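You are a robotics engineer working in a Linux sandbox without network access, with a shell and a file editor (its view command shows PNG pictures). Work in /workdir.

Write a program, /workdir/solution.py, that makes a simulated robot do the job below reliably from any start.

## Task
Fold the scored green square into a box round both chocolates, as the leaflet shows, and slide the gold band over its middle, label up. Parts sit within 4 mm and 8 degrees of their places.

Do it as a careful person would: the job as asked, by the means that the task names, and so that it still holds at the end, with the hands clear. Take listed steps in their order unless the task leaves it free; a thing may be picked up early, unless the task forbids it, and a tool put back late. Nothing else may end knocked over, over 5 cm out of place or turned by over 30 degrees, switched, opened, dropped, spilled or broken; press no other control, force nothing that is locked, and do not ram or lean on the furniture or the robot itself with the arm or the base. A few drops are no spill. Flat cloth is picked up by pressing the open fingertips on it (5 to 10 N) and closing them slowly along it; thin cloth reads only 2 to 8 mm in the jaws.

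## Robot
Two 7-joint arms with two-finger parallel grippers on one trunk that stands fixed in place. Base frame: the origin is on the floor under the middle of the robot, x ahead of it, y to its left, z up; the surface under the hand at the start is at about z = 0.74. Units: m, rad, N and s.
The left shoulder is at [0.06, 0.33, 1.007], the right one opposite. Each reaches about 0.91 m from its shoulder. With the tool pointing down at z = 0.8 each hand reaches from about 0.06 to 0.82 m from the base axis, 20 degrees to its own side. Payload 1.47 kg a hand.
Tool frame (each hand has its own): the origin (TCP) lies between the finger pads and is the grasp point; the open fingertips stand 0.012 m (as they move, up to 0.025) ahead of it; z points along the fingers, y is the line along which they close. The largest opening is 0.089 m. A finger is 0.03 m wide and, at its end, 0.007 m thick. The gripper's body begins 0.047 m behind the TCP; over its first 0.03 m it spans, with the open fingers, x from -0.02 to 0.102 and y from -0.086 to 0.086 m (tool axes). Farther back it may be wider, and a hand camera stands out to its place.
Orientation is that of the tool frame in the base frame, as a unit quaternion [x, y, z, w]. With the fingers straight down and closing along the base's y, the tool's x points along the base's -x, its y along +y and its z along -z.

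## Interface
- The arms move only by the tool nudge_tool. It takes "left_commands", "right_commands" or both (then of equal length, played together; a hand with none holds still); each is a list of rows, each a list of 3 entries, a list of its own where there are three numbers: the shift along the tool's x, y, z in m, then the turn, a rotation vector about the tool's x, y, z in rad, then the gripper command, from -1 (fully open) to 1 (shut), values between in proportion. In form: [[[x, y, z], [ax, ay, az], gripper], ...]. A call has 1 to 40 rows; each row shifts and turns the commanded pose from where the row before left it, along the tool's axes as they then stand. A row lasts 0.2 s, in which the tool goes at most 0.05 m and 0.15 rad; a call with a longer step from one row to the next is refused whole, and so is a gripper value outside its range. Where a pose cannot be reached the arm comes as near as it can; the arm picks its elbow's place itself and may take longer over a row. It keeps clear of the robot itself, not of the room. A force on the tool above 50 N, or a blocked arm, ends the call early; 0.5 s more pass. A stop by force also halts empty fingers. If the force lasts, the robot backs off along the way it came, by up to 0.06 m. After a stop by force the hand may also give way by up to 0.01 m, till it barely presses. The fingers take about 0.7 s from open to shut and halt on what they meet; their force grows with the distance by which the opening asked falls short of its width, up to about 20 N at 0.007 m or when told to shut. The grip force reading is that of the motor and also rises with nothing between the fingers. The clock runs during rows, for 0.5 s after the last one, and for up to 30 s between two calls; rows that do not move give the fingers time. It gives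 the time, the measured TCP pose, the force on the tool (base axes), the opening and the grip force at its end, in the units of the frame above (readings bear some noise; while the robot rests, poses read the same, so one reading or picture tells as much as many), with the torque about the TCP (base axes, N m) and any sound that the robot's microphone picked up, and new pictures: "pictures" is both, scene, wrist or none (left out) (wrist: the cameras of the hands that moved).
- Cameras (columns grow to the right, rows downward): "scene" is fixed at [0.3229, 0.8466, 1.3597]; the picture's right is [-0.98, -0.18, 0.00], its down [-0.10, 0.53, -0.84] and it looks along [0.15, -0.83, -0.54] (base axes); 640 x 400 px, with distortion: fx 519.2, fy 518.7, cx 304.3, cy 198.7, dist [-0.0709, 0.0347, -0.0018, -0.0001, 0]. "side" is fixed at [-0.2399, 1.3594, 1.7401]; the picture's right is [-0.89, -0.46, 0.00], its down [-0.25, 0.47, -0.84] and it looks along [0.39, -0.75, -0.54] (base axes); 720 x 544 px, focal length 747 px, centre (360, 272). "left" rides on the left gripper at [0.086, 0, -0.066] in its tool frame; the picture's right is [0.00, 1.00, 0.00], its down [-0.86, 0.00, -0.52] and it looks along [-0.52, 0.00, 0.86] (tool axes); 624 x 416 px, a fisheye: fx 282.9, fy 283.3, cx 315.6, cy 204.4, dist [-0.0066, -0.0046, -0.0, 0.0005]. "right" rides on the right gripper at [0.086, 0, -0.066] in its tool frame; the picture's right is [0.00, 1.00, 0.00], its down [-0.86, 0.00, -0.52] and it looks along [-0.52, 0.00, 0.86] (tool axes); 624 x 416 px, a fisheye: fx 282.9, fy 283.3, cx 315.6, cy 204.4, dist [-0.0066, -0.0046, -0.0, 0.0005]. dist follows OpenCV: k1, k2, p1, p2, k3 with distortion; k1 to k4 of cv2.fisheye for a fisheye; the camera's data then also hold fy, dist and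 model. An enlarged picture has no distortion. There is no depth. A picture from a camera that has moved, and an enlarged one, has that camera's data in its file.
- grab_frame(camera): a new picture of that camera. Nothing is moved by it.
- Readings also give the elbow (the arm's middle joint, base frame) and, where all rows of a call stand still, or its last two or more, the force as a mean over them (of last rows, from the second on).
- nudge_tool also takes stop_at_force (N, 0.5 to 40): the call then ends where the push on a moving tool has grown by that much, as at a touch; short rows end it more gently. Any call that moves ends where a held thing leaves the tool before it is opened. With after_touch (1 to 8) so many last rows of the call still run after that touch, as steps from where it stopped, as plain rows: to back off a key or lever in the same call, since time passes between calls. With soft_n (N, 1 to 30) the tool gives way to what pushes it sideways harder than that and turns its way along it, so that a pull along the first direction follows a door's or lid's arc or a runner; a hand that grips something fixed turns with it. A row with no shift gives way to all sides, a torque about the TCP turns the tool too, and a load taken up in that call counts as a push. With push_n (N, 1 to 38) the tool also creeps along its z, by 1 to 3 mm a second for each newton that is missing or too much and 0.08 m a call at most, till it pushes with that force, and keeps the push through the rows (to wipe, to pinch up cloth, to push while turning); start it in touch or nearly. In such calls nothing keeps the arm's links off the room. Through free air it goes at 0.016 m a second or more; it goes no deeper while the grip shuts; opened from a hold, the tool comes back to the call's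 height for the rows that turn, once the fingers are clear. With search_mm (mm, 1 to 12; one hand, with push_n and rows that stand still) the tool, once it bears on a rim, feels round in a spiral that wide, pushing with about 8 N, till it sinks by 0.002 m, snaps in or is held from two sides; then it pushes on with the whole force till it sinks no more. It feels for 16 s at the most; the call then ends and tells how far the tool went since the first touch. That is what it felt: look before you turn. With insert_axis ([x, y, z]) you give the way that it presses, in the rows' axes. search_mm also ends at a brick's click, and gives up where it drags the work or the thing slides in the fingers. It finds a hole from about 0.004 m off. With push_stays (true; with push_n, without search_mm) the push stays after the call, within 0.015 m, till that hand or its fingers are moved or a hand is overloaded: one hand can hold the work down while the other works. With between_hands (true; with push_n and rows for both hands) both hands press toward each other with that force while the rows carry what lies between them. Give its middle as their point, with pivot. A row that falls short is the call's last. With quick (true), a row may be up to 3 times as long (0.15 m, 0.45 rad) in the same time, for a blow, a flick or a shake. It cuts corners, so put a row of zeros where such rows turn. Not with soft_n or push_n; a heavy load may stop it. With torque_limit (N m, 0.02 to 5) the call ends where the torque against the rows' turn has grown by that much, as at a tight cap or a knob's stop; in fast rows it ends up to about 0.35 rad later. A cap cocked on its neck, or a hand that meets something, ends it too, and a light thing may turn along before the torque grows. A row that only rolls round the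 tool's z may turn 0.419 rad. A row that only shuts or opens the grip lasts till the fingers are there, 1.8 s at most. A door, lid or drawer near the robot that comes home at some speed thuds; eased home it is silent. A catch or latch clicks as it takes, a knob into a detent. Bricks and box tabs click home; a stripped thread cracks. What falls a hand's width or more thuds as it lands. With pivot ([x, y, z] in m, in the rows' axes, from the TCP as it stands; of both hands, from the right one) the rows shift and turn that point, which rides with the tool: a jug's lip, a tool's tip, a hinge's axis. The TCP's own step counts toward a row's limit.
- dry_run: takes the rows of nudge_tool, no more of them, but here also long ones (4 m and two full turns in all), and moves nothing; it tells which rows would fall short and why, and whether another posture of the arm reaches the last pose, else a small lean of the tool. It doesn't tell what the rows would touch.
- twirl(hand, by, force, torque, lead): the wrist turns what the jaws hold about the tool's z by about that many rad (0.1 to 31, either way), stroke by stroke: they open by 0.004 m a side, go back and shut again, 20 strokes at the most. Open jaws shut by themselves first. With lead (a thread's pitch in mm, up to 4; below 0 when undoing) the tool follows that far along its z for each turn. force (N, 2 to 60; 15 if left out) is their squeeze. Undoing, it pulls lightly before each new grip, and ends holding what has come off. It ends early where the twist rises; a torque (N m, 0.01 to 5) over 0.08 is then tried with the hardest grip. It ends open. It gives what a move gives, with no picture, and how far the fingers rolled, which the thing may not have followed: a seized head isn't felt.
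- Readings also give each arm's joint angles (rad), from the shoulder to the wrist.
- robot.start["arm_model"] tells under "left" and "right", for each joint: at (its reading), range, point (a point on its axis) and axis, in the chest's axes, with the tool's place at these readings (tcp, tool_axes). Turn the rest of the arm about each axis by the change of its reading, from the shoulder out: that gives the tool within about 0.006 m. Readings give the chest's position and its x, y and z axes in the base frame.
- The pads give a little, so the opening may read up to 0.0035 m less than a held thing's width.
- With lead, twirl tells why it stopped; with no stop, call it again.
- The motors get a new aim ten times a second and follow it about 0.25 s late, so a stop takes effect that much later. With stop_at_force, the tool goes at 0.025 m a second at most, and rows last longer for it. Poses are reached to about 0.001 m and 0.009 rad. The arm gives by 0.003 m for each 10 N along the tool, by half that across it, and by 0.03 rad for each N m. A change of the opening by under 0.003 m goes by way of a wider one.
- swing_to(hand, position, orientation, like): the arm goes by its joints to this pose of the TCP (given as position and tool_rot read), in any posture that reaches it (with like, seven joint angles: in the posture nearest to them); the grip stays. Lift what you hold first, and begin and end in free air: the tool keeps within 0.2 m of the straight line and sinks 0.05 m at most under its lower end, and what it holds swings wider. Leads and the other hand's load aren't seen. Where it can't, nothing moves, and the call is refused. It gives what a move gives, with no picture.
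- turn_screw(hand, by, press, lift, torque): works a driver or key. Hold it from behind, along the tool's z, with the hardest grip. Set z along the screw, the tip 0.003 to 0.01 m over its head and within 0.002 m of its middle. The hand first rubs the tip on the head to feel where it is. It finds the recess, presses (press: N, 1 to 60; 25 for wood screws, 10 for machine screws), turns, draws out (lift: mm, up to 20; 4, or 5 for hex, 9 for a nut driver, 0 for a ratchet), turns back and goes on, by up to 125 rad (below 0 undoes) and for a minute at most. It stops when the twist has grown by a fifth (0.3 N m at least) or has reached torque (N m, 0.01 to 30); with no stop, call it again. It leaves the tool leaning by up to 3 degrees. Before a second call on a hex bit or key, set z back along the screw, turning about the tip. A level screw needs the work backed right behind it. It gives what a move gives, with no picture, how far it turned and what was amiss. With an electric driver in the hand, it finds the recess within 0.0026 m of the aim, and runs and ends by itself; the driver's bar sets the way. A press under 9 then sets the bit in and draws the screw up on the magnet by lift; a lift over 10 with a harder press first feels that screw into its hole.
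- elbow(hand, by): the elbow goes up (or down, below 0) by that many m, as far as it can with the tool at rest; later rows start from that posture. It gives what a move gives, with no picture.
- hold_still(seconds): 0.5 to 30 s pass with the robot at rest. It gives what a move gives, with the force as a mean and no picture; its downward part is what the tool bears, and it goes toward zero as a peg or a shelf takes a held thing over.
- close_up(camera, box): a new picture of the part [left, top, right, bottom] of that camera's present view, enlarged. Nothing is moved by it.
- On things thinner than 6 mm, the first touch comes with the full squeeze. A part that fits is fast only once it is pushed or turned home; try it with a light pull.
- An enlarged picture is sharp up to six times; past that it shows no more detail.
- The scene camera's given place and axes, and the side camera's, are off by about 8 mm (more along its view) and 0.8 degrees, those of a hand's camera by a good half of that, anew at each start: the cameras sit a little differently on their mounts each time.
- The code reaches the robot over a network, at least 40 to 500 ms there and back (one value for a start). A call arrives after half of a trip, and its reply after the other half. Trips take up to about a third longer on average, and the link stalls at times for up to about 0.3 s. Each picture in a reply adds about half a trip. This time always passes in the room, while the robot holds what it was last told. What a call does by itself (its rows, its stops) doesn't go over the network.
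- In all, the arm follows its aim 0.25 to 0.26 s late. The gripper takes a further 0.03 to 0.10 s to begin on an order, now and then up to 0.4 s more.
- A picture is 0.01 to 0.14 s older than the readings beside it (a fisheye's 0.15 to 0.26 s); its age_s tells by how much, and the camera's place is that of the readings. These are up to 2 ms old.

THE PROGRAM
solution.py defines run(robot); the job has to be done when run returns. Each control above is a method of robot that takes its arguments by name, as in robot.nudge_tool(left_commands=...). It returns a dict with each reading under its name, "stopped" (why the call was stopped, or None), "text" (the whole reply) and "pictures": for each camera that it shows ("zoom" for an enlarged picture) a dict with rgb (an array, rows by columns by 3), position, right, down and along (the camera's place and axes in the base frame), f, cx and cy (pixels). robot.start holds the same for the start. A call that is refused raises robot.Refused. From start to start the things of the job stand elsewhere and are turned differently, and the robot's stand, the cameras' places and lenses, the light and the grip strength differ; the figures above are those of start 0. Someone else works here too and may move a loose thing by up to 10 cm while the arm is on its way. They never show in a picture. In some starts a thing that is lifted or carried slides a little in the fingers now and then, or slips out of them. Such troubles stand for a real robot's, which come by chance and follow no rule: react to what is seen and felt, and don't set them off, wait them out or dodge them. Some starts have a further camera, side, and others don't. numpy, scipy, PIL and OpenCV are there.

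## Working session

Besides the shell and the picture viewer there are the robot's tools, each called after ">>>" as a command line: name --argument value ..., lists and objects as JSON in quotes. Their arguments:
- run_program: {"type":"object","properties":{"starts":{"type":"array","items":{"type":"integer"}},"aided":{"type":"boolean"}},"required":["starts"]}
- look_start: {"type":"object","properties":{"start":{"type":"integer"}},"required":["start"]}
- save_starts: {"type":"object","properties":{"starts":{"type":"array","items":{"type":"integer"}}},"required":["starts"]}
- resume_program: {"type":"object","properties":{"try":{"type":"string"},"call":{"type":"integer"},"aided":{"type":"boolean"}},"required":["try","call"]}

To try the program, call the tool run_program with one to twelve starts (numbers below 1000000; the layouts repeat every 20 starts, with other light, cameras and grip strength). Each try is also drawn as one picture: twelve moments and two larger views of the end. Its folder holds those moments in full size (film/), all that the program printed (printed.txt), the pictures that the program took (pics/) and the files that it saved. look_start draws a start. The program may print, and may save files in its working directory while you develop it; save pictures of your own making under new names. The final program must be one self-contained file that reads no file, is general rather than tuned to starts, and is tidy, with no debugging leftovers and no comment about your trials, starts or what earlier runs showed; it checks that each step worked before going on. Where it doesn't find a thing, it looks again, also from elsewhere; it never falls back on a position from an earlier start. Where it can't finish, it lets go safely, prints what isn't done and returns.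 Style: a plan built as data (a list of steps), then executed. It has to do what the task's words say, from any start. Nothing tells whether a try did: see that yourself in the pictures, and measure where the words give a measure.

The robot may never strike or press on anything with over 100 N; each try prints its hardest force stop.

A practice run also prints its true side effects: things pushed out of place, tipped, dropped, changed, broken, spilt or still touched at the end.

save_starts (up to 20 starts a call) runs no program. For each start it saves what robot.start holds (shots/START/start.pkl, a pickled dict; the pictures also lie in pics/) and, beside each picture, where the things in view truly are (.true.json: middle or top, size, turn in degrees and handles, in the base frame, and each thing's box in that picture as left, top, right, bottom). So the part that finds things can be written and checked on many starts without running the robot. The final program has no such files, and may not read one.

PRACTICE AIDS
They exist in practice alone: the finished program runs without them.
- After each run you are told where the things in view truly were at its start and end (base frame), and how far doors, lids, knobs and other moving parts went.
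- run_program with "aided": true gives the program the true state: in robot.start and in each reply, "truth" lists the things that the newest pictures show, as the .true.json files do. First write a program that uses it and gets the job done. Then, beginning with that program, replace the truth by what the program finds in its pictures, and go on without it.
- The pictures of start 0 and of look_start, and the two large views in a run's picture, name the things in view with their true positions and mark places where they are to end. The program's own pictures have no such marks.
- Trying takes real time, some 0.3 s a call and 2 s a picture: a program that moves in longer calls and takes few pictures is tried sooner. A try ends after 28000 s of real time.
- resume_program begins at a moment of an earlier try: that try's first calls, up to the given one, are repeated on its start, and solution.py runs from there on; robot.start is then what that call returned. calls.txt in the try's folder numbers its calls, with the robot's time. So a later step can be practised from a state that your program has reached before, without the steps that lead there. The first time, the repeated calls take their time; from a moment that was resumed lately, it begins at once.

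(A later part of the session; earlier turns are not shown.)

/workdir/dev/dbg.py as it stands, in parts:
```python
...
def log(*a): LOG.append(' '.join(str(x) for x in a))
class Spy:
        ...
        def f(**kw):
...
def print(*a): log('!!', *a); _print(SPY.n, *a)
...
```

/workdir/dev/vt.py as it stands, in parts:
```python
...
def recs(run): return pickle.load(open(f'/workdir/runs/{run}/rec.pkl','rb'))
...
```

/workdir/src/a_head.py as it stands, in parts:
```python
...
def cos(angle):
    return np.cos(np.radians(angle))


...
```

>>> run_program --starts '[40,42,45,26,27,30,31,33]' --aided true

```text
start 40: the program ran to its end; ended at 852 s after 485 calls; force stops 0; side effects: none; picture: runs/037_start40/film.png
truly, at the start (base frame, m): scored green square middle [0.494, 0.251, 0.741], turned 82.0 degrees; gold paper band middle [0.381, -0.065, 0.764], turned 91.0 degrees; round chocolate middle [0.375, -0.165, 0.749], turned 154.0 degrees; round chocolate middle [0.309, 0.045, 0.749], turned 43.0 degrees; scored green square back point middle [0.422, 0.261, 0.751], turned to 16.0 degrees (shut 90.0, open 0.0); scored green square left back tab middle [0.448, 0.201, 0.746], turned to 22.0 degrees (shut 90.0, open 0.0); scored green square back wall middle [0.449, 0.257, 0.743], turned to 9.0 degrees (shut 90.0, open 0.0); scored green square right back tab middle [0.463, 0.311, 0.746], turned to 22.0 degrees (shut 90.0, open 0.0); scored green square left point middle [0.483, 0.17, 0.749], turned to 16.0 degrees (shut 90.0, open 0.0); scored green square left wall middle [0.486, 0.193, 0.743], turned to 8.9 degrees (shut 90.0, open 0.0); scored green square right wall middle [0.502, 0.308, 0.743], turned to 8.9 degrees (shut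 90.0, open 0.0); scored green square right point middle [0.505, 0.331, 0.749], turned to 16.0 degrees (shut 90.0, open 0.0); scored green square left front tab middle [0.524, 0.191, 0.746], turned to 22.0 degrees (shut 90.0, open 0.0); scored green square front wall middle [0.539, 0.245, 0.743], turned to 9.0 degrees (shut 90.0, open 0.0); swap trimmings board middle [0.463, -0.039, 0.743], turned -90.0 degrees; scored green square right front tab middle [0.54, 0.3, 0.746], turned to 22.0 degrees (shut 90.0, open 0.0)
truly, at the end (base frame, m): scored green square middle [0.414, 0.307, 0.742], turned 100.0 degrees; gold paper band middle [0.415, 0.307, 0.758], turned 99.0 degrees; round chocolate middle [0.418, 0.284, 0.751], turned 175.0 degrees; round chocolate middle [0.41, 0.323, 0.751], turned 66.0 degrees; scored green square right point middle [0.408, 0.338, 0.768], turned to 84.7 degrees (shut 90.0, open 0.0); scored green square left point middle [0.42, 0.274, 0.768], turned to 86.2 degrees (shut 90.0, open 0.0); scored green square right wall middle [0.406, 0.35, 0.755], turned to 92.9 degrees (shut 90.0, open 0.0); scored green square left wall middle [0.422, 0.263, 0.755], turned to 91.5 degrees (shut 90.0, open 0.0); scored green square right back tab middle [0.378, 0.336, 0.752], turned to 89.8 degrees (shut 90.0, open 0.0); scored green square right front tab middle [0.438, 0.347, 0.752], turned to 89.8 degrees (shut 90.0, open 0.0); scored green square left front tab middle [0.45, 0.277, 0.752], turned to 89.9 degrees (shut 90.0, open 0.0); scored green square left back tab middle [0.39, 0.266, 0.752], turned to 89.9 degrees (shut 90.0, open 0.0); swap trimmings board middle [0.463, -0.039, 0.743], turned -90.0 degrees; scored green square front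 point middle [0.43, 0.31, 0.771], turned to 82.9 degrees (shut 86.0, open 0.0); scored green square back point middle [0.398, 0.304, 0.77], turned to 87.4 degrees (shut 90.0, open 0.0); scored green square back wall middle [0.383, 0.301, 0.755], turned to 91.0 degrees (shut 90.0, open 0.0)
truly, parts that move: scored green square back point turns from 90 (shut) to 0 (open) degrees: 16 at the start, -8.3 to 90.8 on the way, 87.4 at the end; scored green square left back tab turns from 90 (shut) to 0 (open) degrees: 22 at the start, 22 to 144.3 on the way, 89.9 at the end; scored green square back wall turns from 90 (shut) to 0 (open) degrees: 9 at the start, 2.5 to 134.1 on the way, 91 at the end; scored green square right back tab turns from 90 (shut) to 0 (open) degrees: 22 at the start, 22 to 144.6 on the way, 89.8 at the end; scored green square left point turns from 90 (shut) to 0 (open) degrees: 16 at the start, 16 to 107.4 on the way, 86.2 at the end; scored green square left wall turns from 90 (shut) to 0 (open) degrees: 8.9 at the start, 5.2 to 96.3 on the way, 91.5 at the end; scored green square right wall turns from 90 (shut) to 0 (open) degrees: 8.9 at the start, 4.5 to 96.2 on the way, 92.9 at the end; scored green square right point turns from 90 (shut) to 0 (open) degrees: 16 at the start, 16 to 110 on the way, 84.7 at the end
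485 The box is folded round both chocolates, with the band on its middle.

start 42: the program ran to its end; ended at 975 s after 516 calls; force stops 0; side effects: none; picture: runs/037_start42/film.png
truly, at the start (base frame, m): scored green square middle [0.348, 0.141, 0.741], turned 67.0 degrees; gold paper band middle [0.34, -0.015, 0.758], turned -33.0 degrees; round chocolate middle [0.389, -0.142, 0.755], turned -124.0 degrees; round chocolate middle [0.557, -0.145, 0.753], turned 67.0 degrees; scored green square front point middle [0.415, 0.113, 0.751], turned to 16.0 degrees (shut 86.0, open 0.0); scored green square right front tab middle [0.405, 0.177, 0.746], turned to 22.0 degrees (shut 90.0, open 0.0); scored green square front wall middle [0.39, 0.123, 0.743], turned to 9.0 degrees (shut 90.0, open 0.0); scored green square right point middle [0.379, 0.216, 0.749], turned to 16.0 degrees (shut 90.0, open 0.0); scored green square right wall middle [0.37, 0.194, 0.743], turned to 8.9 degrees (shut 90.0, open 0.0); scored green square left front tab middle [0.362, 0.075, 0.746], turned to 22.0 degrees (shut 90.0, open 0.0); scored green square right back tab middle [0.334, 0.207, 0.746], turned to 22.0 degrees (shut 90.0, open 0.0); scored green square left wall middle [0.325, 0.088, 0.743], turned to 8.9 degrees (shut 90.0, open 0.0); scored green square left point middle [0.316, 0.066, 0.749], turned to 16.0 degrees (shut 90.0, open 0.0); scored green square back wall middle [0.306, 0.159, 0.743], turned to 9.0 degrees (shut 90.0, open 0.0); scored green square back point middle [0.281, 0.169, 0.751], turned to 16.0 degrees (shut 90.0, open 0.0); scored green square left back tab middle [0.291, 0.105, 0.746], turned to 22.0 degrees (shut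 90.0, open 0.0)
truly, at the end (base frame, m): scored green square middle [0.424, 0.309, 0.742], turned 103.0 degrees; gold paper band middle [0.424, 0.309, 0.758], turned -77.0 degrees; round chocolate middle [0.422, 0.327, 0.751], turned -141.0 degrees; round chocolate middle [0.43, 0.287, 0.751], turned 90.0 degrees; scored green square right point middle [0.417, 0.34, 0.768], turned to 84.2 degrees (shut 90.0, open 0.0); scored green square left point middle [0.432, 0.277, 0.768], turned to 84.5 degrees (shut 90.0, open 0.0); scored green square right wall middle [0.414, 0.352, 0.755], turned to 93.4 degrees (shut 90.0, open 0.0); scored green square left wall middle [0.434, 0.265, 0.755], turned to 93.1 degrees (shut 90.0, open 0.0); scored green square left back tab middle [0.403, 0.267, 0.752], turned to 89.9 degrees (shut 90.0, open 0.0); scored green square right front tab middle [0.446, 0.35, 0.752], turned to 89.7 degrees (shut 90.0, open 0.0); scored green square left front tab middle [0.462, 0.281, 0.752], turned to 89.7 degrees (shut 90.0, open 0.0); scored green square back point middle [0.408, 0.305, 0.77], turned to 87.5 degrees (shut 90.0, open 0.0); scored green square front point middle [0.44, 0.312, 0.771], turned to 82.9 degrees (shut 86.0, open 0.0); scored green square back wall middle [0.393, 0.301, 0.755], turned to 91.0 degrees (shut 90.0, open 0.0); scored green square front wall middle [0.455, 0.316, 0.755], turned to 91.0 degrees (shut 90.0, open 0.0); swap trimmings board middle [0.46, -0.104, 0.743], turned -123.0 degrees
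truly, parts that move: scored green square front point turns from 86 (shut) to 0 (open) degrees: 16 at the start, -3.9 to 88.5 on the way, 82.9 at the end; scored green square right front tab turns from 90 (shut) to 0 (open) degrees: 22 at the start, 22 to 140.1 on the way, 89.7 at the end; scored green square front wall turns from 90 (shut) to 0 (open) degrees: 9 at the start, 0 to 130.2 on the way, 91 at the end; scored green square right point turns from 90 (shut) to 0 (open) degrees: 16 at the start, 16 to 111.5 on the way, 84.2 at the end; scored green square right wall turns from 90 (shut) to 0 (open) degrees: 8.9 at the start, 0.1 to 96.7 on the way, 93.4 at the end; scored green square left front tab turns from 90 (shut) to 0 (open) degrees: 22 at the start, 22 to 139.8 on the way, 89.7 at the end; scored green square right back tab turns from 90 (shut) to 0 (open) degrees: 22 at the start, 22 to 147.7 on the way, 89.9 at the end; scored green square left wall turns from 90 (shut) to 0 (open) degrees: 8.9 at the start, 4.3 to 96.3 on the way, 93.1 at the end
516 The box is folded round both chocolates, with the band on its middle.

start 45: the program ran to its end; ended at 907 s after 552 calls; force stops 0; side effects: none; picture: runs/037_start45/film.png
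truly, at the start (base frame, m): scored green square middle [0.312, 0.187, 0.741], turned -146.0 degrees; gold paper band middle [0.328, -0.185, 0.764], turned 168.0 degrees; round chocolate middle [0.517, -0.143, 0.753], turned -176.0 degrees; round chocolate middle [0.506, 0.005, 0.749], turned 64.0 degrees; swap trimmings board middle [0.41, -0.156, 0.743], turned -93.0 degrees; scored green square left point middle [0.379, 0.233, 0.749], turned to 16.0 degrees (shut 90.0, open 0.0); scored green square left back tab middle [0.38, 0.186, 0.746], turned to 22.0 degrees (shut 90.0, open 0.0); scored green square left wall middle [0.36, 0.219, 0.743], turned to 8.9 degrees (shut 90.0, open 0.0); scored green square back point middle [0.353, 0.127, 0.751], turned to 16.0 degrees (shut 90.0, open 0.0); swap box leaflet middle [0.702, 0.138, 0.873], turned -79.0 degrees; scored green square left front tab middle [0.336, 0.25, 0.746], turned to 22.0 degrees (shut 90.0, open 0.0); scored green square back wall middle [0.338, 0.149, 0.743], turned to 9.0 degrees (shut 90.0, open 0.0); scored green square front wall middle [0.287, 0.225, 0.743], turned to 9.0 degrees (shut 90.0, open 0.0); scored green square front point middle [0.271, 0.247, 0.751], turned to 16.0 degrees (shut 86.0, open 0.0); scored green square right back tab middle [0.288, 0.124, 0.746], turned to 22.0 degrees (shut 90.0, open 0.0); scored green square right wall middle [0.264, 0.154, 0.743], turned to 8.9 degrees (shut 90.0, open 0.0)
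truly, at the end (base frame, m): scored green square middle [0.418, 0.314, 0.742], turned -75.0 degrees; gold paper band middle [0.419, 0.314, 0.758], turned 103.0 degrees; round chocolate middle [0.421, 0.292, 0.751], turned -152.0 degrees; round chocolate middle [0.412, 0.333, 0.751], turned 48.0 degrees; scored green square left point middle [0.41, 0.345, 0.768], turned to 83.6 degrees (shut 90.0, open 0.0); scored green square left wall middle [0.407, 0.357, 0.755], turned to 94.0 degrees (shut 90.0, open 0.0); scored green square left back tab middle [0.439, 0.356, 0.752], turned to 89.7 degrees (shut 90.0, open 0.0); scored green square right point middle [0.427, 0.283, 0.768], turned to 84.8 degrees (shut 90.0, open 0.0); scored green square left front tab middle [0.38, 0.341, 0.752], turned to 89.7 degrees (shut 90.0, open 0.0); scored green square right wall middle [0.43, 0.271, 0.755], turned to 92.8 degrees (shut 90.0, open 0.0); scored green square right front tab middle [0.398, 0.272, 0.752], turned to 89.7 degrees (shut 90.0, open 0.0); scored green square back point middle [0.434, 0.318, 0.771], turned to 82.9 degrees (shut 90.0, open 0.0); scored green square front point middle [0.402, 0.31, 0.77], turned to 87.5 degrees (shut 86.0, open 0.0); scored green square right back tab middle [0.457, 0.287, 0.752], turned to 89.7 degrees (shut 90.0, open 0.0); scored green square back wall middle [0.449, 0.322, 0.755], turned to 91.0 degrees (shut 90.0, open 0.0); scored green square front wall middle [0.388, 0.306, 0.755], turned to 91.0 degrees (shut 90.0, open 0.0)
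truly, parts that move: scored green square left point turns from 90 (shut) to 0 (open) degrees: 16 at the start, 16 to 108.4 on the way, 83.6 at the end; scored green square left back tab turns from 90 (shut) to 0 (open) degrees: 22 at the start, 22 to 141.4 on the way, 89.7 at the end; scored green square left wall turns from 90 (shut) to 0 (open) degrees: 8.9 at the start, 0 to 96.1 on the way, 94 at the end; scored green square back point turns from 90 (shut) to 0 (open) degrees: 16 at the start, -1.4 to 88.7 on the way, 82.9 at the end; scored green square left front tab turns from 90 (shut) to 0 (open) degrees: 22 at the start, 22 to 143.7 on the way, 89.7 at the end; scored green square back wall turns from 90 (shut) to 0 (open) degrees: 9 at the start, 4.6 to 131.2 on the way, 91 at the end; scored green square front wall turns from 90 (shut) to 0 (open) degrees: 9 at the start, 3.8 to 133.8 on the way, 91 at the end; scored green square front point turns from 86 (shut) to 0 (open) degrees: 16 at the start, -9.3 to 92.3 on the way, 87.5 at the end
528 square the ends and check the box: the walls do not stand square
552 The box is folded round both chocolates, with the band on its middle.

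start 26: the program ran to its end; ended at 1040 s after 525 calls; force stops 0; side effects: none; picture: runs/037_start26/film.png
truly, at the start (base frame, m): scored green square middle [0.468, 0.176, 0.741], turned -175.0 degrees; gold paper band middle [0.353, -0.163, 0.764], turned 150.0 degrees; round chocolate middle [0.588, -0.118, 0.749], turned -153.0 degrees; round chocolate middle [0.355, -0.019, 0.755], turned 0.0 degrees; scored green square front point middle [0.462, 0.249, 0.751], turned to 16.0 degrees (shut 86.0, open 0.0); scored green square left front tab middle [0.52, 0.219, 0.746], turned to 22.0 degrees (shut 90.0, open 0.0); scored green square front wall middle [0.464, 0.222, 0.743], turned to 9.0 degrees (shut 90.0, open 0.0); scored green square left point middle [0.549, 0.183, 0.749], turned to 16.0 degrees (shut 90.0, open 0.0); scored green square left wall middle [0.525, 0.181, 0.743], turned to 8.9 degrees (shut 90.0, open 0.0); scored green square right front tab middle [0.409, 0.21, 0.746], turned to 22.0 degrees (shut 90.0, open 0.0); scored green square left back tab middle [0.526, 0.142, 0.746], turned to 22.0 degrees (shut 90.0, open 0.0); scored green square right wall middle [0.41, 0.171, 0.743], turned to 8.9 degrees (shut 90.0, open 0.0); scored green square right point middle [0.387, 0.169, 0.749], turned to 16.0 degrees (shut 90.0, open 0.0); scored green square back wall middle [0.471, 0.131, 0.743], turned to 9.0 degrees (shut 90.0, open 0.0); scored green square back point middle [0.474, 0.103, 0.751], turned to 16.0 degrees (shut 90.0, open 0.0); scored green square right back tab middle [0.416, 0.133, 0.746], turned to 22.0 degrees (shut 90.0, open 0.0)
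truly, at the end (base frame, m): scored green square middle [0.421, 0.308, 0.742], turned 105.0 degrees; gold paper band middle [0.421, 0.31, 0.758], turned 103.0 degrees; round chocolate middle [0.426, 0.286, 0.751], turned -85.0 degrees; round chocolate middle [0.416, 0.325, 0.751], turned 1.0 degrees; scored green square right point middle [0.413, 0.34, 0.768], turned to 85.7 degrees (shut 90.0, open 0.0); scored green square right wall middle [0.41, 0.352, 0.755], turned to 92.0 degrees (shut 90.0, open 0.0); scored green square left point middle [0.429, 0.276, 0.768], turned to 87.0 degrees (shut 90.0, open 0.0); scored green square left wall middle [0.432, 0.265, 0.755], turned to 90.6 degrees (shut 90.0, open 0.0); scored green square right front tab middle [0.441, 0.351, 0.752], turned to 89.8 degrees (shut 90.0, open 0.0); scored green square right back tab middle [0.382, 0.335, 0.752], turned to 89.8 degrees (shut 90.0, open 0.0); scored green square left back tab middle [0.401, 0.266, 0.752], turned to 89.9 degrees (shut 90.0, open 0.0); scored green square left front tab middle [0.46, 0.281, 0.752], turned to 89.8 degrees (shut 90.0, open 0.0); scored green square front point middle [0.437, 0.313, 0.771], turned to 82.9 degrees (shut 86.0, open 0.0); scored green square back point middle [0.405, 0.304, 0.77], turned to 87.4 degrees (shut 90.0, open 0.0); scored green square front wall middle [0.452, 0.316, 0.755], turned to 91.0 degrees (shut 90.0, open 0.0); scored green square back wall middle [0.39, 0.3, 0.755], turned to 91.0 degrees (shut 90.0, open 0.0)
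truly, parts that move: scored green square front point turns from 86 (shut) to 0 (open) degrees: 16 at the start, -10.1 to 87.6 on the way, 82.9 at the end; scored green square left front tab turns from 90 (shut) to 0 (open) degrees: 22 at the start, 22 to 144.5 on the way, 89.8 at the end; scored green square front wall turns from 90 (shut) to 0 (open) degrees: 9 at the start, -0 to 133.4 on the way, 91 at the end; scored green square left point turns from 90 (shut) to 0 (open) degrees: 16 at the start, 16 to 109.3 on the way, 87 at the end; scored green square left wall turns from 90 (shut) to 0 (open) degrees: 8.9 at the start, 5.5 to 96.3 on the way, 90.6 at the end; scored green square right front tab turns from 90 (shut) to 0 (open) degrees: 22 at the start, 22 to 144.7 on the way, 89.8 at the end; scored green square left back tab turns from 90 (shut) to 0 (open) degrees: 22 at the start, 22 to 144.1 on the way, 89.9 at the end; scored green square right wall turns from 90 (shut) to 0 (open) degrees: 8.9 at the start, 0 to 96.6 on the way, 92 at the end
525 The box is folded round both chocolates, with the band on its middle.

start 27: the program ran to its end; ended at 941 s after 591 calls; force stops 0; side effects: none; picture: runs/037_start27/film.png
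truly, at the start (base frame, m): scored green square middle [0.474, 0.137, 0.741], turned -160.0 degrees; gold paper band middle [0.367, 0.048, 0.764], turned 23.0 degrees; round chocolate middle [0.594, -0.102, 0.749], turned 154.0 degrees; round chocolate middle [0.482, -0.188, 0.749], turned -28.0 degrees; scored green square left point middle [0.551, 0.164, 0.749], turned to 16.0 degrees (shut 90.0, open 0.0); scored green square left front tab middle [0.513, 0.192, 0.746], turned to 22.0 degrees (shut 90.0, open 0.0); scored green square left wall middle [0.529, 0.156, 0.743], turned to 8.9 degrees (shut 90.0, open 0.0); scored green square front point middle [0.45, 0.205, 0.751], turned to 16.0 degrees (shut 86.0, open 0.0); scored green square left back tab middle [0.539, 0.119, 0.746], turned to 22.0 degrees (shut 90.0, open 0.0); swap box leaflet middle [0.782, 0.208, 0.873], turned -78.0 degrees; scored green square front wall middle [0.459, 0.18, 0.743], turned to 9.0 degrees (shut 90.0, open 0.0); scored green square back wall middle [0.49, 0.094, 0.743], turned to 9.0 degrees (shut 90.0, open 0.0); scored green square back point middle [0.499, 0.068, 0.751], turned to 16.0 degrees (shut 90.0, open 0.0); scored green square right front tab middle [0.409, 0.154, 0.746], turned to 22.0 degrees (shut 90.0, open 0.0); scored green square right wall middle [0.42, 0.117, 0.743], turned to 8.9 degrees (shut 90.0, open 0.0); scored green square right back tab middle [0.435, 0.082, 0.746], turned to 22.0 degrees (shut 90.0, open 0.0)
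truly, at the end (base frame, m): scored green square middle [0.421, 0.309, 0.742], turned -77.0 degrees; gold paper band middle [0.422, 0.309, 0.758], turned 101.0 degrees; round chocolate middle [0.419, 0.332, 0.751], turned 136.0 degrees; scored green square left point middle [0.414, 0.341, 0.768], turned to 85.2 degrees (shut 90.0, open 0.0); scored green square left wall middle [0.412, 0.353, 0.755], turned to 92.5 degrees (shut 90.0, open 0.0); scored green square right point middle [0.429, 0.277, 0.768], turned to 86.2 degrees (shut 90.0, open 0.0); scored green square right wall middle [0.431, 0.266, 0.755], turned to 91.5 degrees (shut 90.0, open 0.0); scored green square left back tab middle [0.443, 0.351, 0.752], turned to 89.7 degrees (shut 90.0, open 0.0); scored green square left front tab middle [0.384, 0.337, 0.752], turned to 89.8 degrees (shut 90.0, open 0.0); scored green square right front tab middle [0.4, 0.268, 0.752], turned to 89.8 degrees (shut 90.0, open 0.0); scored green square right back tab middle [0.459, 0.281, 0.752], turned to 89.7 degrees (shut 90.0, open 0.0); swap trimmings board middle [0.449, -0.032, 0.743], turned -91.0 degrees; scored green square back point middle [0.438, 0.313, 0.771], turned to 82.9 degrees (shut 90.0, open 0.0); scored green square front point middle [0.405, 0.306, 0.77], turned to 87.5 degrees (shut 86.0, open 0.0); scored green square back wall middle [0.452, 0.316, 0.755], turned to 91.0 degrees (shut 90.0, open 0.0); scored green square front wall middle [0.39, 0.302, 0.755], turned to 91.0 degrees (shut 90.0, open 0.0)
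truly, parts that move: scored green square left point turns from 90 (shut) to 0 (open) degrees: 16 at the start, 16 to 113.2 on the way, 85.2 at the end; scored green square left front tab turns from 90 (shut) to 0 (open) degrees: 22 at the start, 22 to 142.8 on the way, 89.8 at the end; scored green square left wall turns from 90 (shut) to 0 (open) degrees: 8.9 at the start, 5.1 to 96.1 on the way, 92.5 at the end; scored green square front point turns from 86 (shut) to 0 (open) degrees: 16 at the start, -6.7 to 91.4 on the way, 87.5 at the end; scored green square left back tab turns from 90 (shut) to 0 (open) degrees: 22 at the start, 22 to 139.8 on the way, 89.7 at the end; scored green square front wall turns from 90 (shut) to 0 (open) degrees: 9 at the start, 4.1 to 133.3 on the way, 91 at the end; scored green square back wall turns from 90 (shut) to 0 (open) degrees: 9 at the start, 3.5 to 130.4 on the way, 91 at the end; scored green square back point turns from 90 (shut) to 0 (open) degrees: 16 at the start, -0.7 to 88.2 on the way, 82.9 at the end
344 lay in the second chocolate: the chocolate moved while the hand came down
591 The box is folded round both chocolates, with the band on its middle.

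start 30: the program ran to its end; ended at 918 s after 560 calls; force stops 0; side effects: none; picture: runs/037_start30/film.png
truly, at the start (base frame, m): scored green square middle [0.433, 0.111, 0.741], turned -177.0 degrees; gold paper band middle [0.516, -0.155, 0.762], turned 131.0 degrees; round chocolate middle [0.535, -0.05, 0.749], turned 43.0 degrees; round chocolate middle [0.439, -0.081, 0.752], turned 15.0 degrees; scored green square front point middle [0.429, 0.184, 0.751], turned to 16.0 degrees (shut 86.0, open 0.0); scored green square front wall middle [0.431, 0.156, 0.743], turned to 9.0 degrees (shut 90.0, open 0.0); scored green square left front tab middle [0.486, 0.152, 0.746], turned to 22.0 degrees (shut 90.0, open 0.0); scored green square right front tab middle [0.376, 0.146, 0.746], turned to 22.0 degrees (shut 90.0, open 0.0); scored green square left point middle [0.514, 0.115, 0.749], turned to 16.0 degrees (shut 90.0, open 0.0); scored green square left wall middle [0.491, 0.114, 0.743], turned to 8.9 degrees (shut 90.0, open 0.0); scored green square right point middle [0.352, 0.106, 0.749], turned to 16.0 degrees (shut 90.0, open 0.0); scored green square right wall middle [0.375, 0.108, 0.743], turned to 8.9 degrees (shut 90.0, open 0.0); scored green square back wall middle [0.436, 0.065, 0.743], turned to 9.0 degrees (shut 90.0, open 0.0); scored green square left back tab middle [0.491, 0.075, 0.746], turned to 22.0 degrees (shut 90.0, open 0.0); scored green square right back tab middle [0.38, 0.069, 0.746], turned to 22.0 degrees (shut 90.0, open 0.0); scored green square back point middle [0.437, 0.038, 0.751], turned to 16.0 degrees (shut 90.0, open 0.0)
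truly, at the end (base frame, m): scored green square middle [0.42, 0.309, 0.742], turned 107.0 degrees; gold paper band middle [0.42, 0.31, 0.758], turned 104.0 degrees; round chocolate middle [0.414, 0.327, 0.751], turned 27.0 degrees; round chocolate middle [0.424, 0.287, 0.751], turned 44.0 degrees; scored green square right point middle [0.411, 0.341, 0.768], turned to 85.6 degrees (shut 90.0, open 0.0); scored green square right wall middle [0.407, 0.352, 0.755], turned to 92.1 degrees (shut 90.0, open 0.0); scored green square left point middle [0.429, 0.278, 0.768], turned to 85.0 degrees (shut 90.0, open 0.0); scored green square left wall middle [0.432, 0.267, 0.755], turned to 92.6 degrees (shut 90.0, open 0.0); scored green square right front tab middle [0.439, 0.352, 0.752], turned to 89.9 degrees (shut 90.0, open 0.0); scored green square left back tab middle [0.401, 0.266, 0.752], turned to 89.6 degrees (shut 90.0, open 0.0); scored green square right back tab middle [0.38, 0.335, 0.752], turned to 89.6 degrees (shut 90.0, open 0.0); scored green square left front tab middle [0.459, 0.284, 0.752], turned to 89.8 degrees (shut 90.0, open 0.0); scored green square front point middle [0.436, 0.314, 0.771], turned to 82.9 degrees (shut 86.0, open 0.0); scored green square back point middle [0.404, 0.305, 0.77], turned to 87.5 degrees (shut 90.0, open 0.0); scored green square front wall middle [0.45, 0.318, 0.755], turned to 91.0 degrees (shut 90.0, open 0.0); scored green square back wall middle [0.389, 0.3, 0.755], turned to 91.0 degrees (shut 90.0, open 0.0)
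truly, parts that move: scored green square front point turns from 86 (shut) to 0 (open) degrees: 16 at the start, -8.6 to 87.9 on the way, 82.9 at the end; scored green square front wall turns from 90 (shut) to 0 (open) degrees: 9 at the start, 1.2 to 136.4 on the way, 91 at the end; scored green square left front tab turns from 90 (shut) to 0 (open) degrees: 22 at the start, 22 to 148 on the way, 89.8 at the end; scored green square right front tab turns from 90 (shut) to 0 (open) degrees: 22 at the start, 22 to 148.2 on the way, 89.9 at the end; scored green square left point turns from 90 (shut) to 0 (open) degrees: 16 at the start, 16 to 107.5 on the way, 85 at the end; scored green square left wall turns from 90 (shut) to 0 (open) degrees: 8.9 at the start, 4.4 to 96.3 on the way, 92.6 at the end; scored green square right point turns from 90 (shut) to 0 (open) degrees: 16 at the start, 16 to 109.8 on the way, 85.6 at the end; scored green square right wall turns from 90 (shut) to 0 (open) degrees: 8.9 at the start, 2.3 to 96.2 on the way, 92.1 at the end
535 square the ends and check the box: the walls do not stand square
560 The box is folded round both chocolates, with the band on its middle.

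start 31: the program ran to its end; ended at 834 s after 519 calls; force stops 0; side effects: none; picture: runs/037_start31/film.png
truly, at the start (base frame, m): scored green square middle [0.445, 0.076, 0.741], turned -134.0 degrees; gold paper band middle [0.377, -0.286, 0.758], turned -92.0 degrees; round chocolate middle [0.649, -0.193, 0.749], turned -162.0 degrees; round chocolate middle [0.47, -0.103, 0.755], turned -80.0 degrees; scored green square front point middle [0.392, 0.127, 0.751], turned to 16.0 degrees (shut 86.0, open 0.0); scored green square left front tab middle [0.456, 0.143, 0.746], turned to 22.0 degrees (shut 90.0, open 0.0); scored green square left point middle [0.501, 0.135, 0.749], turned to 16.0 degrees (shut 90.0, open 0.0); scored green square front wall middle [0.412, 0.108, 0.743], turned to 9.0 degrees (shut 90.0, open 0.0); scored green square left wall middle [0.485, 0.118, 0.743], turned to 8.9 degrees (shut 90.0, open 0.0); scored green square left back tab middle [0.511, 0.089, 0.746], turned to 22.0 degrees (shut 90.0, open 0.0); scored green square right front tab middle [0.378, 0.063, 0.746], turned to 22.0 degrees (shut 90.0, open 0.0); scored green square back point middle [0.497, 0.026, 0.751], turned to 16.0 degrees (shut 90.0, open 0.0); scored green square back wall middle [0.477, 0.045, 0.743], turned to 9.0 degrees (shut 90.0, open 0.0); scored green square right wall middle [0.404, 0.035, 0.743], turned to 8.9 degrees (shut 90.0, open 0.0); scored green square right point middle [0.388, 0.018, 0.749], turned to 16.0 degrees (shut 90.0, open 0.0); scored green square right back tab middle [0.434, 0.01, 0.746], turned to 22.0 degrees (shut 90.0, open 0.0)
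truly, at the end (base frame, m): scored green square middle [0.417, 0.315, 0.742], turned -73.0 degrees; gold paper band middle [0.418, 0.316, 0.758], turned -76.0 degrees; round chocolate middle [0.423, 0.293, 0.751], turned -93.0 degrees; round chocolate middle [0.415, 0.332, 0.751], turned -93.0 degrees; scored green square left point middle [0.408, 0.345, 0.768], turned to 83.7 degrees (shut 90.0, open 0.0); scored green square left wall middle [0.405, 0.357, 0.755], turned to 93.9 degrees (shut 90.0, open 0.0); scored green square left back tab middle [0.436, 0.357, 0.752], turned to 89.7 degrees (shut 90.0, open 0.0); scored green square right point middle [0.427, 0.284, 0.768], turned to 84.9 degrees (shut 90.0, open 0.0); scored green square right wall middle [0.43, 0.272, 0.755], turned to 92.7 degrees (shut 90.0, open 0.0); scored green square back point middle [0.433, 0.319, 0.771], turned to 82.9 degrees (shut 90.0, open 0.0); scored green square front point middle [0.402, 0.31, 0.77], turned to 87.4 degrees (shut 86.0, open 0.0); scored green square right back tab middle [0.457, 0.289, 0.752], turned to 89.7 degrees (shut 90.0, open 0.0); scored green square back wall middle [0.448, 0.324, 0.755], turned to 91.0 degrees (shut 90.0, open 0.0); scored green square front wall middle [0.387, 0.305, 0.755], turned to 91.0 degrees (shut 90.0, open 0.0); swap trimmings board middle [0.495, -0.13, 0.743], turned -87.0 degrees; swap box leaflet middle [0.793, 0.123, 0.873], turned -84.0 degrees
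truly, parts that move: scored green square front point turns from 86 (shut) to 0 (open) degrees: 16 at the start, -2.5 to 91 on the way, 87.4 at the end; scored green square left front tab turns from 90 (shut) to 0 (open) degrees: 22 at the start, 22 to 142.6 on the way, 89.8 at the end; scored green square left point turns from 90 (shut) to 0 (open) degrees: 16 at the start, 16 to 111.7 on the way, 83.7 at the end; scored green square front wall turns from 90 (shut) to 0 (open) degrees: 9 at the start, 0 to 132.7 on the way, 91 at the end; scored green square left wall turns from 90 (shut) to 0 (open) degrees: 8.9 at the start, 3.8 to 96.6 on the way, 93.9 at the end; scored green square left back tab turns from 90 (shut) to 0 (open) degrees: 22 at the start, 22 to 141 on the way, 89.7 at the end; scored green square right front tab turns from 90 (shut) to 0 (open) degrees: 22 at the start, 22 to 142.8 on the way, 89.8 at the end; scored green square back point turns from 90 (shut) to 0 (open) degrees: 16 at the start, -2.4 to 88.1 on the way, 82.9 at the end
519 The box is folded round both chocolates, with the band on its middle.

start 33: the program ran to its end; ended at 1237 s after 650 calls; force stops 1, the hardest at 50 N; side effects: none; picture: runs/037_start33/film.png
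truly, at the start (base frame, m): scored green square middle [0.463, 0.179, 0.741], turned 149.0 degrees; gold paper band middle [0.353, -0.153, 0.764], turned -105.0 degrees; round chocolate middle [0.315, -0.039, 0.755], turned -152.0 degrees; round chocolate middle [0.277, 0.148, 0.749], turned 179.0 degrees; scored green square front point middle [0.5, 0.242, 0.751], turned to 16.0 degrees (shut 86.0, open 0.0); scored green square right front tab middle [0.435, 0.241, 0.746], turned to 22.0 degrees (shut 90.0, open 0.0); scored green square right point middle [0.393, 0.221, 0.749], turned to 16.0 degrees (shut 90.0, open 0.0); scored green square front wall middle [0.486, 0.219, 0.743], turned to 9.0 degrees (shut 90.0, open 0.0); scored green square right wall middle [0.413, 0.209, 0.743], turned to 8.9 degrees (shut 90.0, open 0.0); scored green square right back tab middle [0.396, 0.175, 0.746], turned to 22.0 degrees (shut 90.0, open 0.0); scored green square left front tab middle [0.53, 0.184, 0.746], turned to 22.0 degrees (shut 90.0, open 0.0); scored green square back wall middle [0.439, 0.14, 0.743], turned to 9.0 degrees (shut 90.0, open 0.0); scored green square left wall middle [0.513, 0.15, 0.743], turned to 8.9 degrees (shut 90.0, open 0.0); scored green square back point middle [0.425, 0.117, 0.751], turned to 16.0 degrees (shut 90.0, open 0.0); scored green square left point middle [0.533, 0.138, 0.749], turned to 16.0 degrees (shut 90.0, open 0.0); scored green square left back tab middle [0.491, 0.118, 0.746], turned to 22.0 degrees (shut 90.0, open 0.0)
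truly, at the end (base frame, m): scored green square middle [0.36, 0.44, 0.742], turned 67.0 degrees; gold paper band middle [0.357, 0.438, 0.758], turned -111.0 degrees; round chocolate middle [0.362, 0.418, 0.751], turned 179.0 degrees; round chocolate middle [0.377, 0.455, 0.751], turned 174.0 degrees; scored green square right point middle [0.372, 0.469, 0.768], turned to 81.9 degrees (shut 90.0, open 0.0); scored green square front point middle [0.375, 0.434, 0.771], turned to 83.1 degrees (shut 86.0, open 0.0); scored green square back point middle [0.345, 0.446, 0.77], turned to 87.4 degrees (shut 90.0, open 0.0); scored green square right wall middle [0.377, 0.48, 0.754], turned to 95.6 degrees (shut 90.0, open 0.0); scored green square right back tab middle [0.345, 0.484, 0.752], turned to 89.6 degrees (shut 90.0, open 0.0); scored green square right front tab middle [0.402, 0.461, 0.752], turned to 89.1 degrees (shut 90.0, open 0.0); scored green square left point middle [0.348, 0.411, 0.768], turned to 81.6 degrees (shut 90.0, open 0.0); scored green square back wall middle [0.331, 0.452, 0.755], turned to 91.0 degrees (shut 90.0, open 0.0); scored green square front wall middle [0.389, 0.428, 0.755], turned to 90.8 degrees (shut 90.0, open 0.0); scored green square left wall middle [0.343, 0.4, 0.755], turned to 95.8 degrees (shut 90.0, open 0.0); scored green square left back tab middle [0.318, 0.419, 0.752], turned to 89.7 degrees (shut 90.0, open 0.0); scored green square left front tab middle [0.375, 0.396, 0.752], turned to 89.1 degrees (shut 90.0, open 0.0)
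truly, parts that move: scored green square front point turns from 86 (shut) to 0 (open) degrees: 16 at the start, 4 to 87.6 on the way, 83.1 at the end; scored green square right front tab turns from 90 (shut) to 0 (open) degrees: 22 at the start, 22 to 137.1 on the way, 89.1 at the end; scored green square right point turns from 90 (shut) to 0 (open) degrees: 16 at the start, 16 to 110.5 on the way, 81.9 at the end; scored green square front wall turns from 90 (shut) to 0 (open) degrees: 9 at the start, 2.9 to 126.9 on the way, 90.8 at the end; scored green square right wall turns from 90 (shut) to 0 (open) degrees: 8.9 at the start, 1.5 to 96.1 on the way, 95.6 at the end; scored green square right back tab turns from 90 (shut) to 0 (open) degrees: 22 at the start, 22 to 141.2 on the way, 89.6 at the end; scored green square left front tab turns from 90 (shut) to 0 (open) degrees: 22 at the start, 22 to 137 on the way, 89.1 at the end; scored green square back wall turns from 90 (shut) to 0 (open) degrees: 9 at the start, 2.5 to 131.6 on the way, 91 at the end
458 slide the band on: the band catches on the box
540 centre the band: the right hand did not get through (out of reach)
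572 centre the band: the right hand did not get through (out of reach)
606 centre the band: the right hand did not get through (out of reach)
646 centre the band: the band does not stay on the middle of the box
650 Not done: centre the band; let go of the box; square the ends and check the box
```

```bash
cd /workdir; sed -n '/fold over the long/,/centre the band: the right/p' runs/037_start33/log.txt | cut -c1-200 | head -70; for s in 40 42 45 26 27 30 31; do echo $s $(grep "    slide" runs/037_start$s/log.txt | sed -E 's/.*\] \[ *[-0-9.]+ +([-0-9.]+) +([-0-9.]+) *\] left.*/\1,\2/') "|" $(grep "band on box" runs/037_start$s/log.txt | sed -E 's/.*\[ *([-0-9.]+) .*/\1/'); done
```

```text
== fold over the long points (call 386, 749 s)
  403 fold_long_points<attem  90  90  90  90 |  97  96 |  65  65 |  92  91 |  57  47 @[422.6 300.6 101.3] F[[0,0,0],[0,0,1]]
      true                   112 111 112 111 |  96  96 |  65  65 |  92  92 |  56  47 d[-0.4 -0.4  0.3] choc [[-22, 0], [23, -1]]
    bare 0.04
    bare 0.09
== slide the band on (call 403, 790 s)
    band [ 353.6 -154.1  764.1  255.8    2.     0.8] 0.90 err [ 0.6 -1.1  0.1] 0.8 tilt 0
    band [ 353.4 -154.2  764.1  255.7    2.1    0.3] 0.92 err [ 0.4 -1.2  0.1] 0.7 tilt 0
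    squeeze -1 True ask 67.2 w 71.9 f 16.7
    band [447.4 168.8 757.7 -78.6  -0.4   0.8] 0.90 err [ 0.4 -1.2 -0.3] 0.4 tilt 0
    squeeze -1 True ask 66.1 w 71.4 f 21.5
  438 slide_band<attempt<att  90  90  90  90 |  95  96 |  65  65 |  92  91 |  55  47 @[422.5 300.8 101.3] F[[0,0,0],[0,0,-1]]
      true                   112 111 112 111 |  96  96 |  65  65 |  92  92 |  54  46 d[-0.5 -0.2  0.3] choc [[-22, 0], [22, -1]]
    band [442.2 211.7 767.3 101.5   0.2   0. ] 0.94 err [ 0.2 -1.3 -0.7] 0.5 tilt 0
    shifted [array([412.6, 348.8, 775. ])]
    slide [  25.6 -125.7   -6.2] [-0.4 -8.2  4.8] left [412.8 352.5 775.3] [ 0.1  7.  -0.3] 64.9
    slide [  26.3 -123.3   -6.6] [  0.5 -13.2   5.4] left [413.2 355.8 775.5] [-0.5 11.5 -1.7] 64.9
    slide [  25.  -119.2   -6.3] [  1.7 -15.5   5.7] left [414.  357.  775.9] [-0.3 12.7 -0.1] 64.9
    slide [  24.6 -112.8   -7. ] [  1.4 -16.4   4.7] left [414.2 357.7 775.7] [ 0.3 14.5 -1.5] 64.9
    slide [  24.  -109.2   -7.2] [  0.6 -19.7   6.5] left [414.5 359.9 775.5] [ 0.1 16.6 -1.8] 65.5
    slide [  22.8 -105.9   -8.2] [  0.1 -25.3   7.3] left [415.1 363.2 776.4] [ 0.6 22.5 -2. ] 65.5
    slide [  22.  -101.9   -8.3] [ -0.9 -30.2   9.7] left [415.8 366.5 776.5] [ 0.5 26.  -2.1] 65.8
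    shifted [array([413.5, 349.8, 772.9])]
!! slide the band on: the band catches on the box
    stop 460 set_down<let_go<find_band_again<attempt<attempt< stopped in row 4 (right hand): the force on the tool changed by as muc
    band [451.7 158.3 758.   94.5   0.5  -1.1] 0.90 err [ 0.7 -0.7 -0. ] -0.5 tilt 0
    squeeze -1 True ask 66.1 w 71.5 f 21.5
  494 slide_band<attempt<att  90  90  90  90 |  95  95 |  65  65 |  92  91 |  54  46 @[418.7 311.7  96.9] F[[0,0,1],[1,0,0]]
      true                   119 117 120 118 |  95  96 |  65  65 |  92  92 |  52  46 d[-0.3 -0.3 -0.1] choc [[-22, -1], [22, -1]]
    band [438.2 214.3 766.6 100.1   0.8   0. ] 0.92 err [ 0.2 -1.7 -0.4] -0.9 tilt 0
    shifted [array([413.9, 349.7, 775.7])]
    slide [  12.  -107.9   -5.5] [ 0.3 -1.2  3.3] left [413.9 350.  775.6] [-0.1  0.6 -1.5] 65.4
    slide [  10.8 -102.    -4.9] [ 0.  -3.5  1. ] left [414.2 351.5 775.6] [-1.2  2.8 -2.2] 65.4
    slide [ 10.9 -98.5  -5.5] [-0.1 -7.5  1.8] left [414.4 354.4 775.7] [-1.  6. -3.] 65.4
    slide [ 10.4 -91.   -5.9] [ 0.2 -6.9  1.2] left [414.3 353.9 776.3] [-0.6  7.1 -1.7] 65.4
    slide [ 12.4 -89.8  -6.4] [  0.  -11.6   2.9] left [414.9 357.9 776.7] [-0.7 11.6 -2.3] 64.9
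    slide [ 13.7 -85.5  -6. ] [  0.9 -15.7   4.1] left [414.6 359.8 776.1] [-2.2 15.3 -2.2] 64.9
    slide [ 12.8 -76.2  -7.8] [  2.1 -18.4   2.3] left [414.8 360.1 776.9] [-1.8 15.5 -1.9] 64.5
    shifted [array([413.6, 349.1, 775. ])]
== centre the band (call 514, 984 s)
    band [419.7 304.6 757.7  97.    0.3  -0.5] 0.91 err [-0.3 -1.4 -1.3] -0.0 tilt 3
  518 band_on_box<centre_ban  90  90  90  90 |  95  93 |  83  83 |  89  90 |  85  85 @[419.8 317.5  99.8] F[[-3,-2,5],[3,3,0]]
      true                   112 115 112 115 |  95  96 |  83  82 |  92  92 |  87  83 d[-0.2  0.5 -0.2] choc [[-20, -2], [23, 0]]
    band [419.8 304.6 757.6  97.1   0.4  -0.6] 0.91 err [-0.2 -1.4 -1.4] 0.1 tilt 3
    band on box [12.7 -2.2 17.6]
    shifted [array([425.8, 324.8, 766.4])]
    band [425.3 330.3 758.1  99.1   1.4  -0.8] 0.90 err [ 0.3 -2.7 -0.9] -0.9 tilt 3
  529 band_on_box<centre_ban  90  90  90  90 | 101  93 |  83  83 |  90  90 |  85  85 @[423.8 339.3 100. ] F[[2,26,-1],[-2,-26,5]]
      true                   112 115 112 115 |  95  96 |  83  82 |  92  92 |  88  84 d[-0.2  2.3 -1. ] choc [[-22, -1], [21, -1]]
    band [425.2 330.5 758.2  99.5   1.4  -0.6] 0.90 err [ 0.2 -2.5 -0.8] -0.5 tilt 3
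    band on box [ 8.9 -0.2 18.2]
    shifted [array([425.4, 330.6, 763.2])]
    band [425.3 332.4 759.3  99.2   1.6  -0.3] 0.91 err [ 0.3 -2.6  0.3] 0.2 tilt 4
  534 band_on_box<centre_ban  90  90  90  90 |  96  95 |  83  83 |  90  90 |  85  85 @[424.5 339.7 100.1] F[[2,28,0],[-2,-28,4]]
      true                   112 115 112 115 |  95  96 |  84  83 |  92  92 |  88  84 d[0.5 0.7 0.1] choc [[-20, -2], [23, 0]]
    band [425.2 332.4 759.4  99.1   1.9  -0.3] 0.91 err [ 0.2 -2.6  0.4] 0.1 tilt 4
    band on box [ 7.3 -0.6 19.4]
    shifted [array([425.3, 330.8, 763.2])]
    band [425.2 332.4 759.6  99.    2.1  -0.4] 0.91 err [ 0.2 -2.6  0.6] -0.0 tilt 4
  538 band_on_box<centre_ban  90  90  90  90 |  96  95 |  83  83 |  91  90 |  85  85 @[424.2 339.8 100.1] F[[2,28,2],[-2,-30,4]]
      true                   112 115 112 115 |  95  96 |  84  83 |  92  92 |  88  84 d[0.2 0.8 0.1] choc [[-20, -1], [22, -1]]
    band [425.2 332.5 759.   99.    1.9  -0.3] 0.91 err [ 0.2 -2.5  0. ] 0.0 tilt 4
    band on box [ 7.3 -0.3 19. ]
    SHORT 539 centre_band<attempt<attempt<run<run<<module><_ru [(array([422.7, 334.9, 758.6]), [0.899, 1.021, 0.133, 1.33, 1.48, 0.49, -2.068])] 
    SHORT 540 centre_band<attempt<attempt<run<run<<module><_ru [(array([432.3, 267.4, 837.7]), [0.806, 0.703, 0.115, 1.653, 1.504, 0.574, -2.089])] 
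!! centre the band: the right hand did not get through (out of reach)
40 -1.4,3.1 -3.6,0.8 -7.7,1.9 -6.3,1.2 0.1,0.7 0.3,0.2 0.,0.5 | 0.7 -0.2 -0.1 -0.3
42 -0.9,3.4 -2.3,3.3 -7.4,1.5 -9.1,3. -10.3,3.9 0.8,1.8 -0.7,-0.9 | 3.1 -0.4 -0.2 -1.9 -1. -1.1
45 -0.5,0.7 -3.2,0.1 -7.5,1.2 -5.3,1. 1.1,1. 0.2,-0.9 -0.7,0.9 | 3. -1.1 0.5 -0.6 -0. 0.8 0.7 0.4
26 -1.,3. -2.3,0.5 -7.,1.7 -10.6,3.4 -9.8,2.7 -0.3,-0.1 0.,1. | 1.8 -0.2 -1.8 -1.2 -1.6
27 -1.1,3.5 -2.6,0.2 -7.7,2.2 -1.5,1. -0.7,-0.1 -2.1,0.1 -0.3,-0.9 | 0.2 -1. -0.1 0.
30 -1.4,3.8 -1.2,1. -6.1,1.3 -8.,2.2 0.,0.3 -0.1,0.5 -1.7,-0.1 | 4.1 -0.3 -1.6 -0.8 -0.6 -0.8 -1.
31 -9.1,7.1 -11.4,4.6 -13.,3.2 -5.,2.3 -8.7,1.6 -10.7,1.6 -2.4,-2.1 | 18. 0.1 -1.9 -0.8 -0.8
```

```bash
cd /workdir; for s in 45 30; do sed -n '/square the ends/,$p' runs/037_start$s/log.txt | grep -v band | cut -c1-130; done; grep -B8 -A6 "moved while" runs/037_start27/log.txt | cut -c1-150
```

```text
== square the ends and check the box (call 505, 841 s)
      true                    90  90  90  90 |  94  96 |  84  81 |  91  91 |  87  83 d[ 0.1 -1.2  0.3] choc [[-22, 2], [21, 1]]
    shifted [array([408.1, 345.3, 793.7]), array([430. , 264.6, 793.8])]
      true                    90  90  90  90 |  94  96 |  83  81 |  91  91 |  88  83 d[ 0.1 -1.   0.2] choc [[-22, 3], [20, 1]]
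!! square the ends and check the box: the walls do not stand square
      true                    90  90  90  90 |  94  96 |  83  81 |  91  91 |  88  83 d[ 0.1 -1.   0.3] choc [[-22, 3], [20, 1]]
    shifted [array([406.8, 351.4, 794.4]), array([429.4, 273. , 794. ])]
      true                    90  90  90  90 |  94  93 |  84  85 |  91  91 |  88  83 d[ 0.3 -0.6 -0.6] choc [[-21, 3], [21, 1]]
== square the ends and check the box (call 518, 864 s)
      true                    90  90  90  90 |  95  96 |  83  82 |  91  91 |  87  83 d[-0.7 -0.6 -0.5] choc [[19, 1], [-22, 2]]
    shifted [array([407.3, 346.4, 796.1]), array([432. , 268.4, 795.5])]
      true                    90  90  90  90 |  96  94 |  82  83 |  91  91 |  88  83 d[-1.  -0.5 -0.2] choc [[19, 1], [-23, 2]]
!! square the ends and check the box: the walls do not stand square
      true                    90  90  90  90 |  96  94 |  82  83 |  91  91 |  88  83 d[-1.2 -0.7 -0.3] choc [[19, 0], [-23, 1]]
    shifted [array([406.9, 348. , 794. ]), array([431.9, 268.8, 793.8])]
      true                    90  90  90  90 |  92  93 |  86  85 |  91  91 |  88  83 d[-0.5 -0.  -0.6] choc [[19, 0], [-22, 2]]
  328 pack_chocolate<attempt  79  79  79  78 |  39  40 |  17  16 |  69  71 |   1   6 @[419.1 307.3 101. ] F[[-1,1,0],[0,0,0]]
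      true                    80  78  81  78 |  38  39 |  18  18 |  70  71 |   1   7 d[ 0.1  0.3 -0. ] choc [[-22, 1]]
    choc [421.6 285.  749.7] 0.95 err [-0.4 -0.  -0.3]
== lay in the second chocolate (call 328, 536 s)
  335 pack_chocolate<attempt  80  79  78  78 |  39  39 |  16  16 |  69  72 |   0   5 @[419.2 307.2 101.4] F[[0,-1,0],[-1,0,0]]
      true                    80  78  81  78 |  38  39 |  18  18 |  70  71 |   1   7 d[0.2 0.2 0.4] choc [[-22, 2]]
    choc [ 594.  -101.9  749.5] 0.94 err [0.  0.1 0.5]
    choc [ 602.  -107.   721.8] 0.39 err [ 55.   82.  -27.2]
!! lay in the second chocolate: the chocolate moved while the hand came down
    loose [array([ 546. , -188.6,  750.2])] [367.4  48.1 764.4  23.3   0.   -3.6]
  371 pack_chocolate<attempt  79  80  78  78 |  39  38 |  17  16 |  69  72 |   0   5 @[419.4 307.7 101.4] F[[0,1,0],[0,0,0]]
      true                    80  78  81  78 |  38  39 |  18  18 |  70  71 |   1   7 d[0.4 0.7 0.4] choc [[-23, 2]]
    choc [ 546.7 -188.3  749.5] 0.95 err [-0.3  0.7  0.5]
    choc [ 546.8 -188.7  748.5] 0.96 err [-0.2  0.3 -0.5]
    squeeze 1 True ask 36.4 w 38.5 f 4.7
```

```bash
cd /workdir; cat > /tmp/a.py <<'E'
exec(open('/workdir/dev/vt.py').read())
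for d in sorted(glob.glob('/workdir/runs/03[567]_*')):
    run=d.split('/')[-1]; L=open(d+'/log.txt').read()
    if '== square' not in L: continue
    n0=int(L.split('== square the ends and check the box (call ')[1].split(',')[0]); out=[]
    for r in recs(run):
        if r['n']>n0 and r['name']=='track_card' and r['r'] is not None:
            T=r['T']; c=T['scored green square']; f=cos(c['yaw']-r['r'][2])>0
            t=[T[k+' wall']['now'] for k in (('right','left') if f else ('left','right'))]
            out.append('%.1f/%.1f(%.1f/%.1f)'%(*r['r'][8:10],*t))
    print(run,*out)
E
python3 /tmp/a.py
```

```text
035_start14 93.8/95.8(92.3/96.1) 92.5/92.3(91.0/91.1)
035_start19 94.5/97.3(94.5/96.0) 92.4/94.8(93.6/92.4)
036_start21 94.2/96.4(94.2/95.9) 91.8/92.9(91.5/89.7)
036_start23 95.6/94.6(94.3/95.0) 94.2/91.7(93.4/89.8)
037_start26 96.4/96.0(94.5/95.8) 92.7/92.6(92.0/90.6)
037_start27 95.9/94.5(96.0/96.1) 93.1/93.0(92.5/91.5)
037_start30 94.6/95.4(94.7/95.8) 96.2/95.7(95.9/94.3) 96.3/96.1(95.9/94.3) 92.7/95.2(92.1/92.6)
037_start31 96.0/96.1(95.1/95.9) 95.2/95.5(93.9/92.7)
037_start40 96.7/95.7(94.6/95.2) 93.1/94.2(92.9/91.5)
037_start42 94.2/95.1(93.6/95.6) 93.6/93.8(93.4/93.1)
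037_start45 95.6/95.2(94.1/96.1) 96.3/97.1(94.4/96.1) 96.5/97.2(94.4/96.1) 95.9/93.8(94.0/92.8)
```

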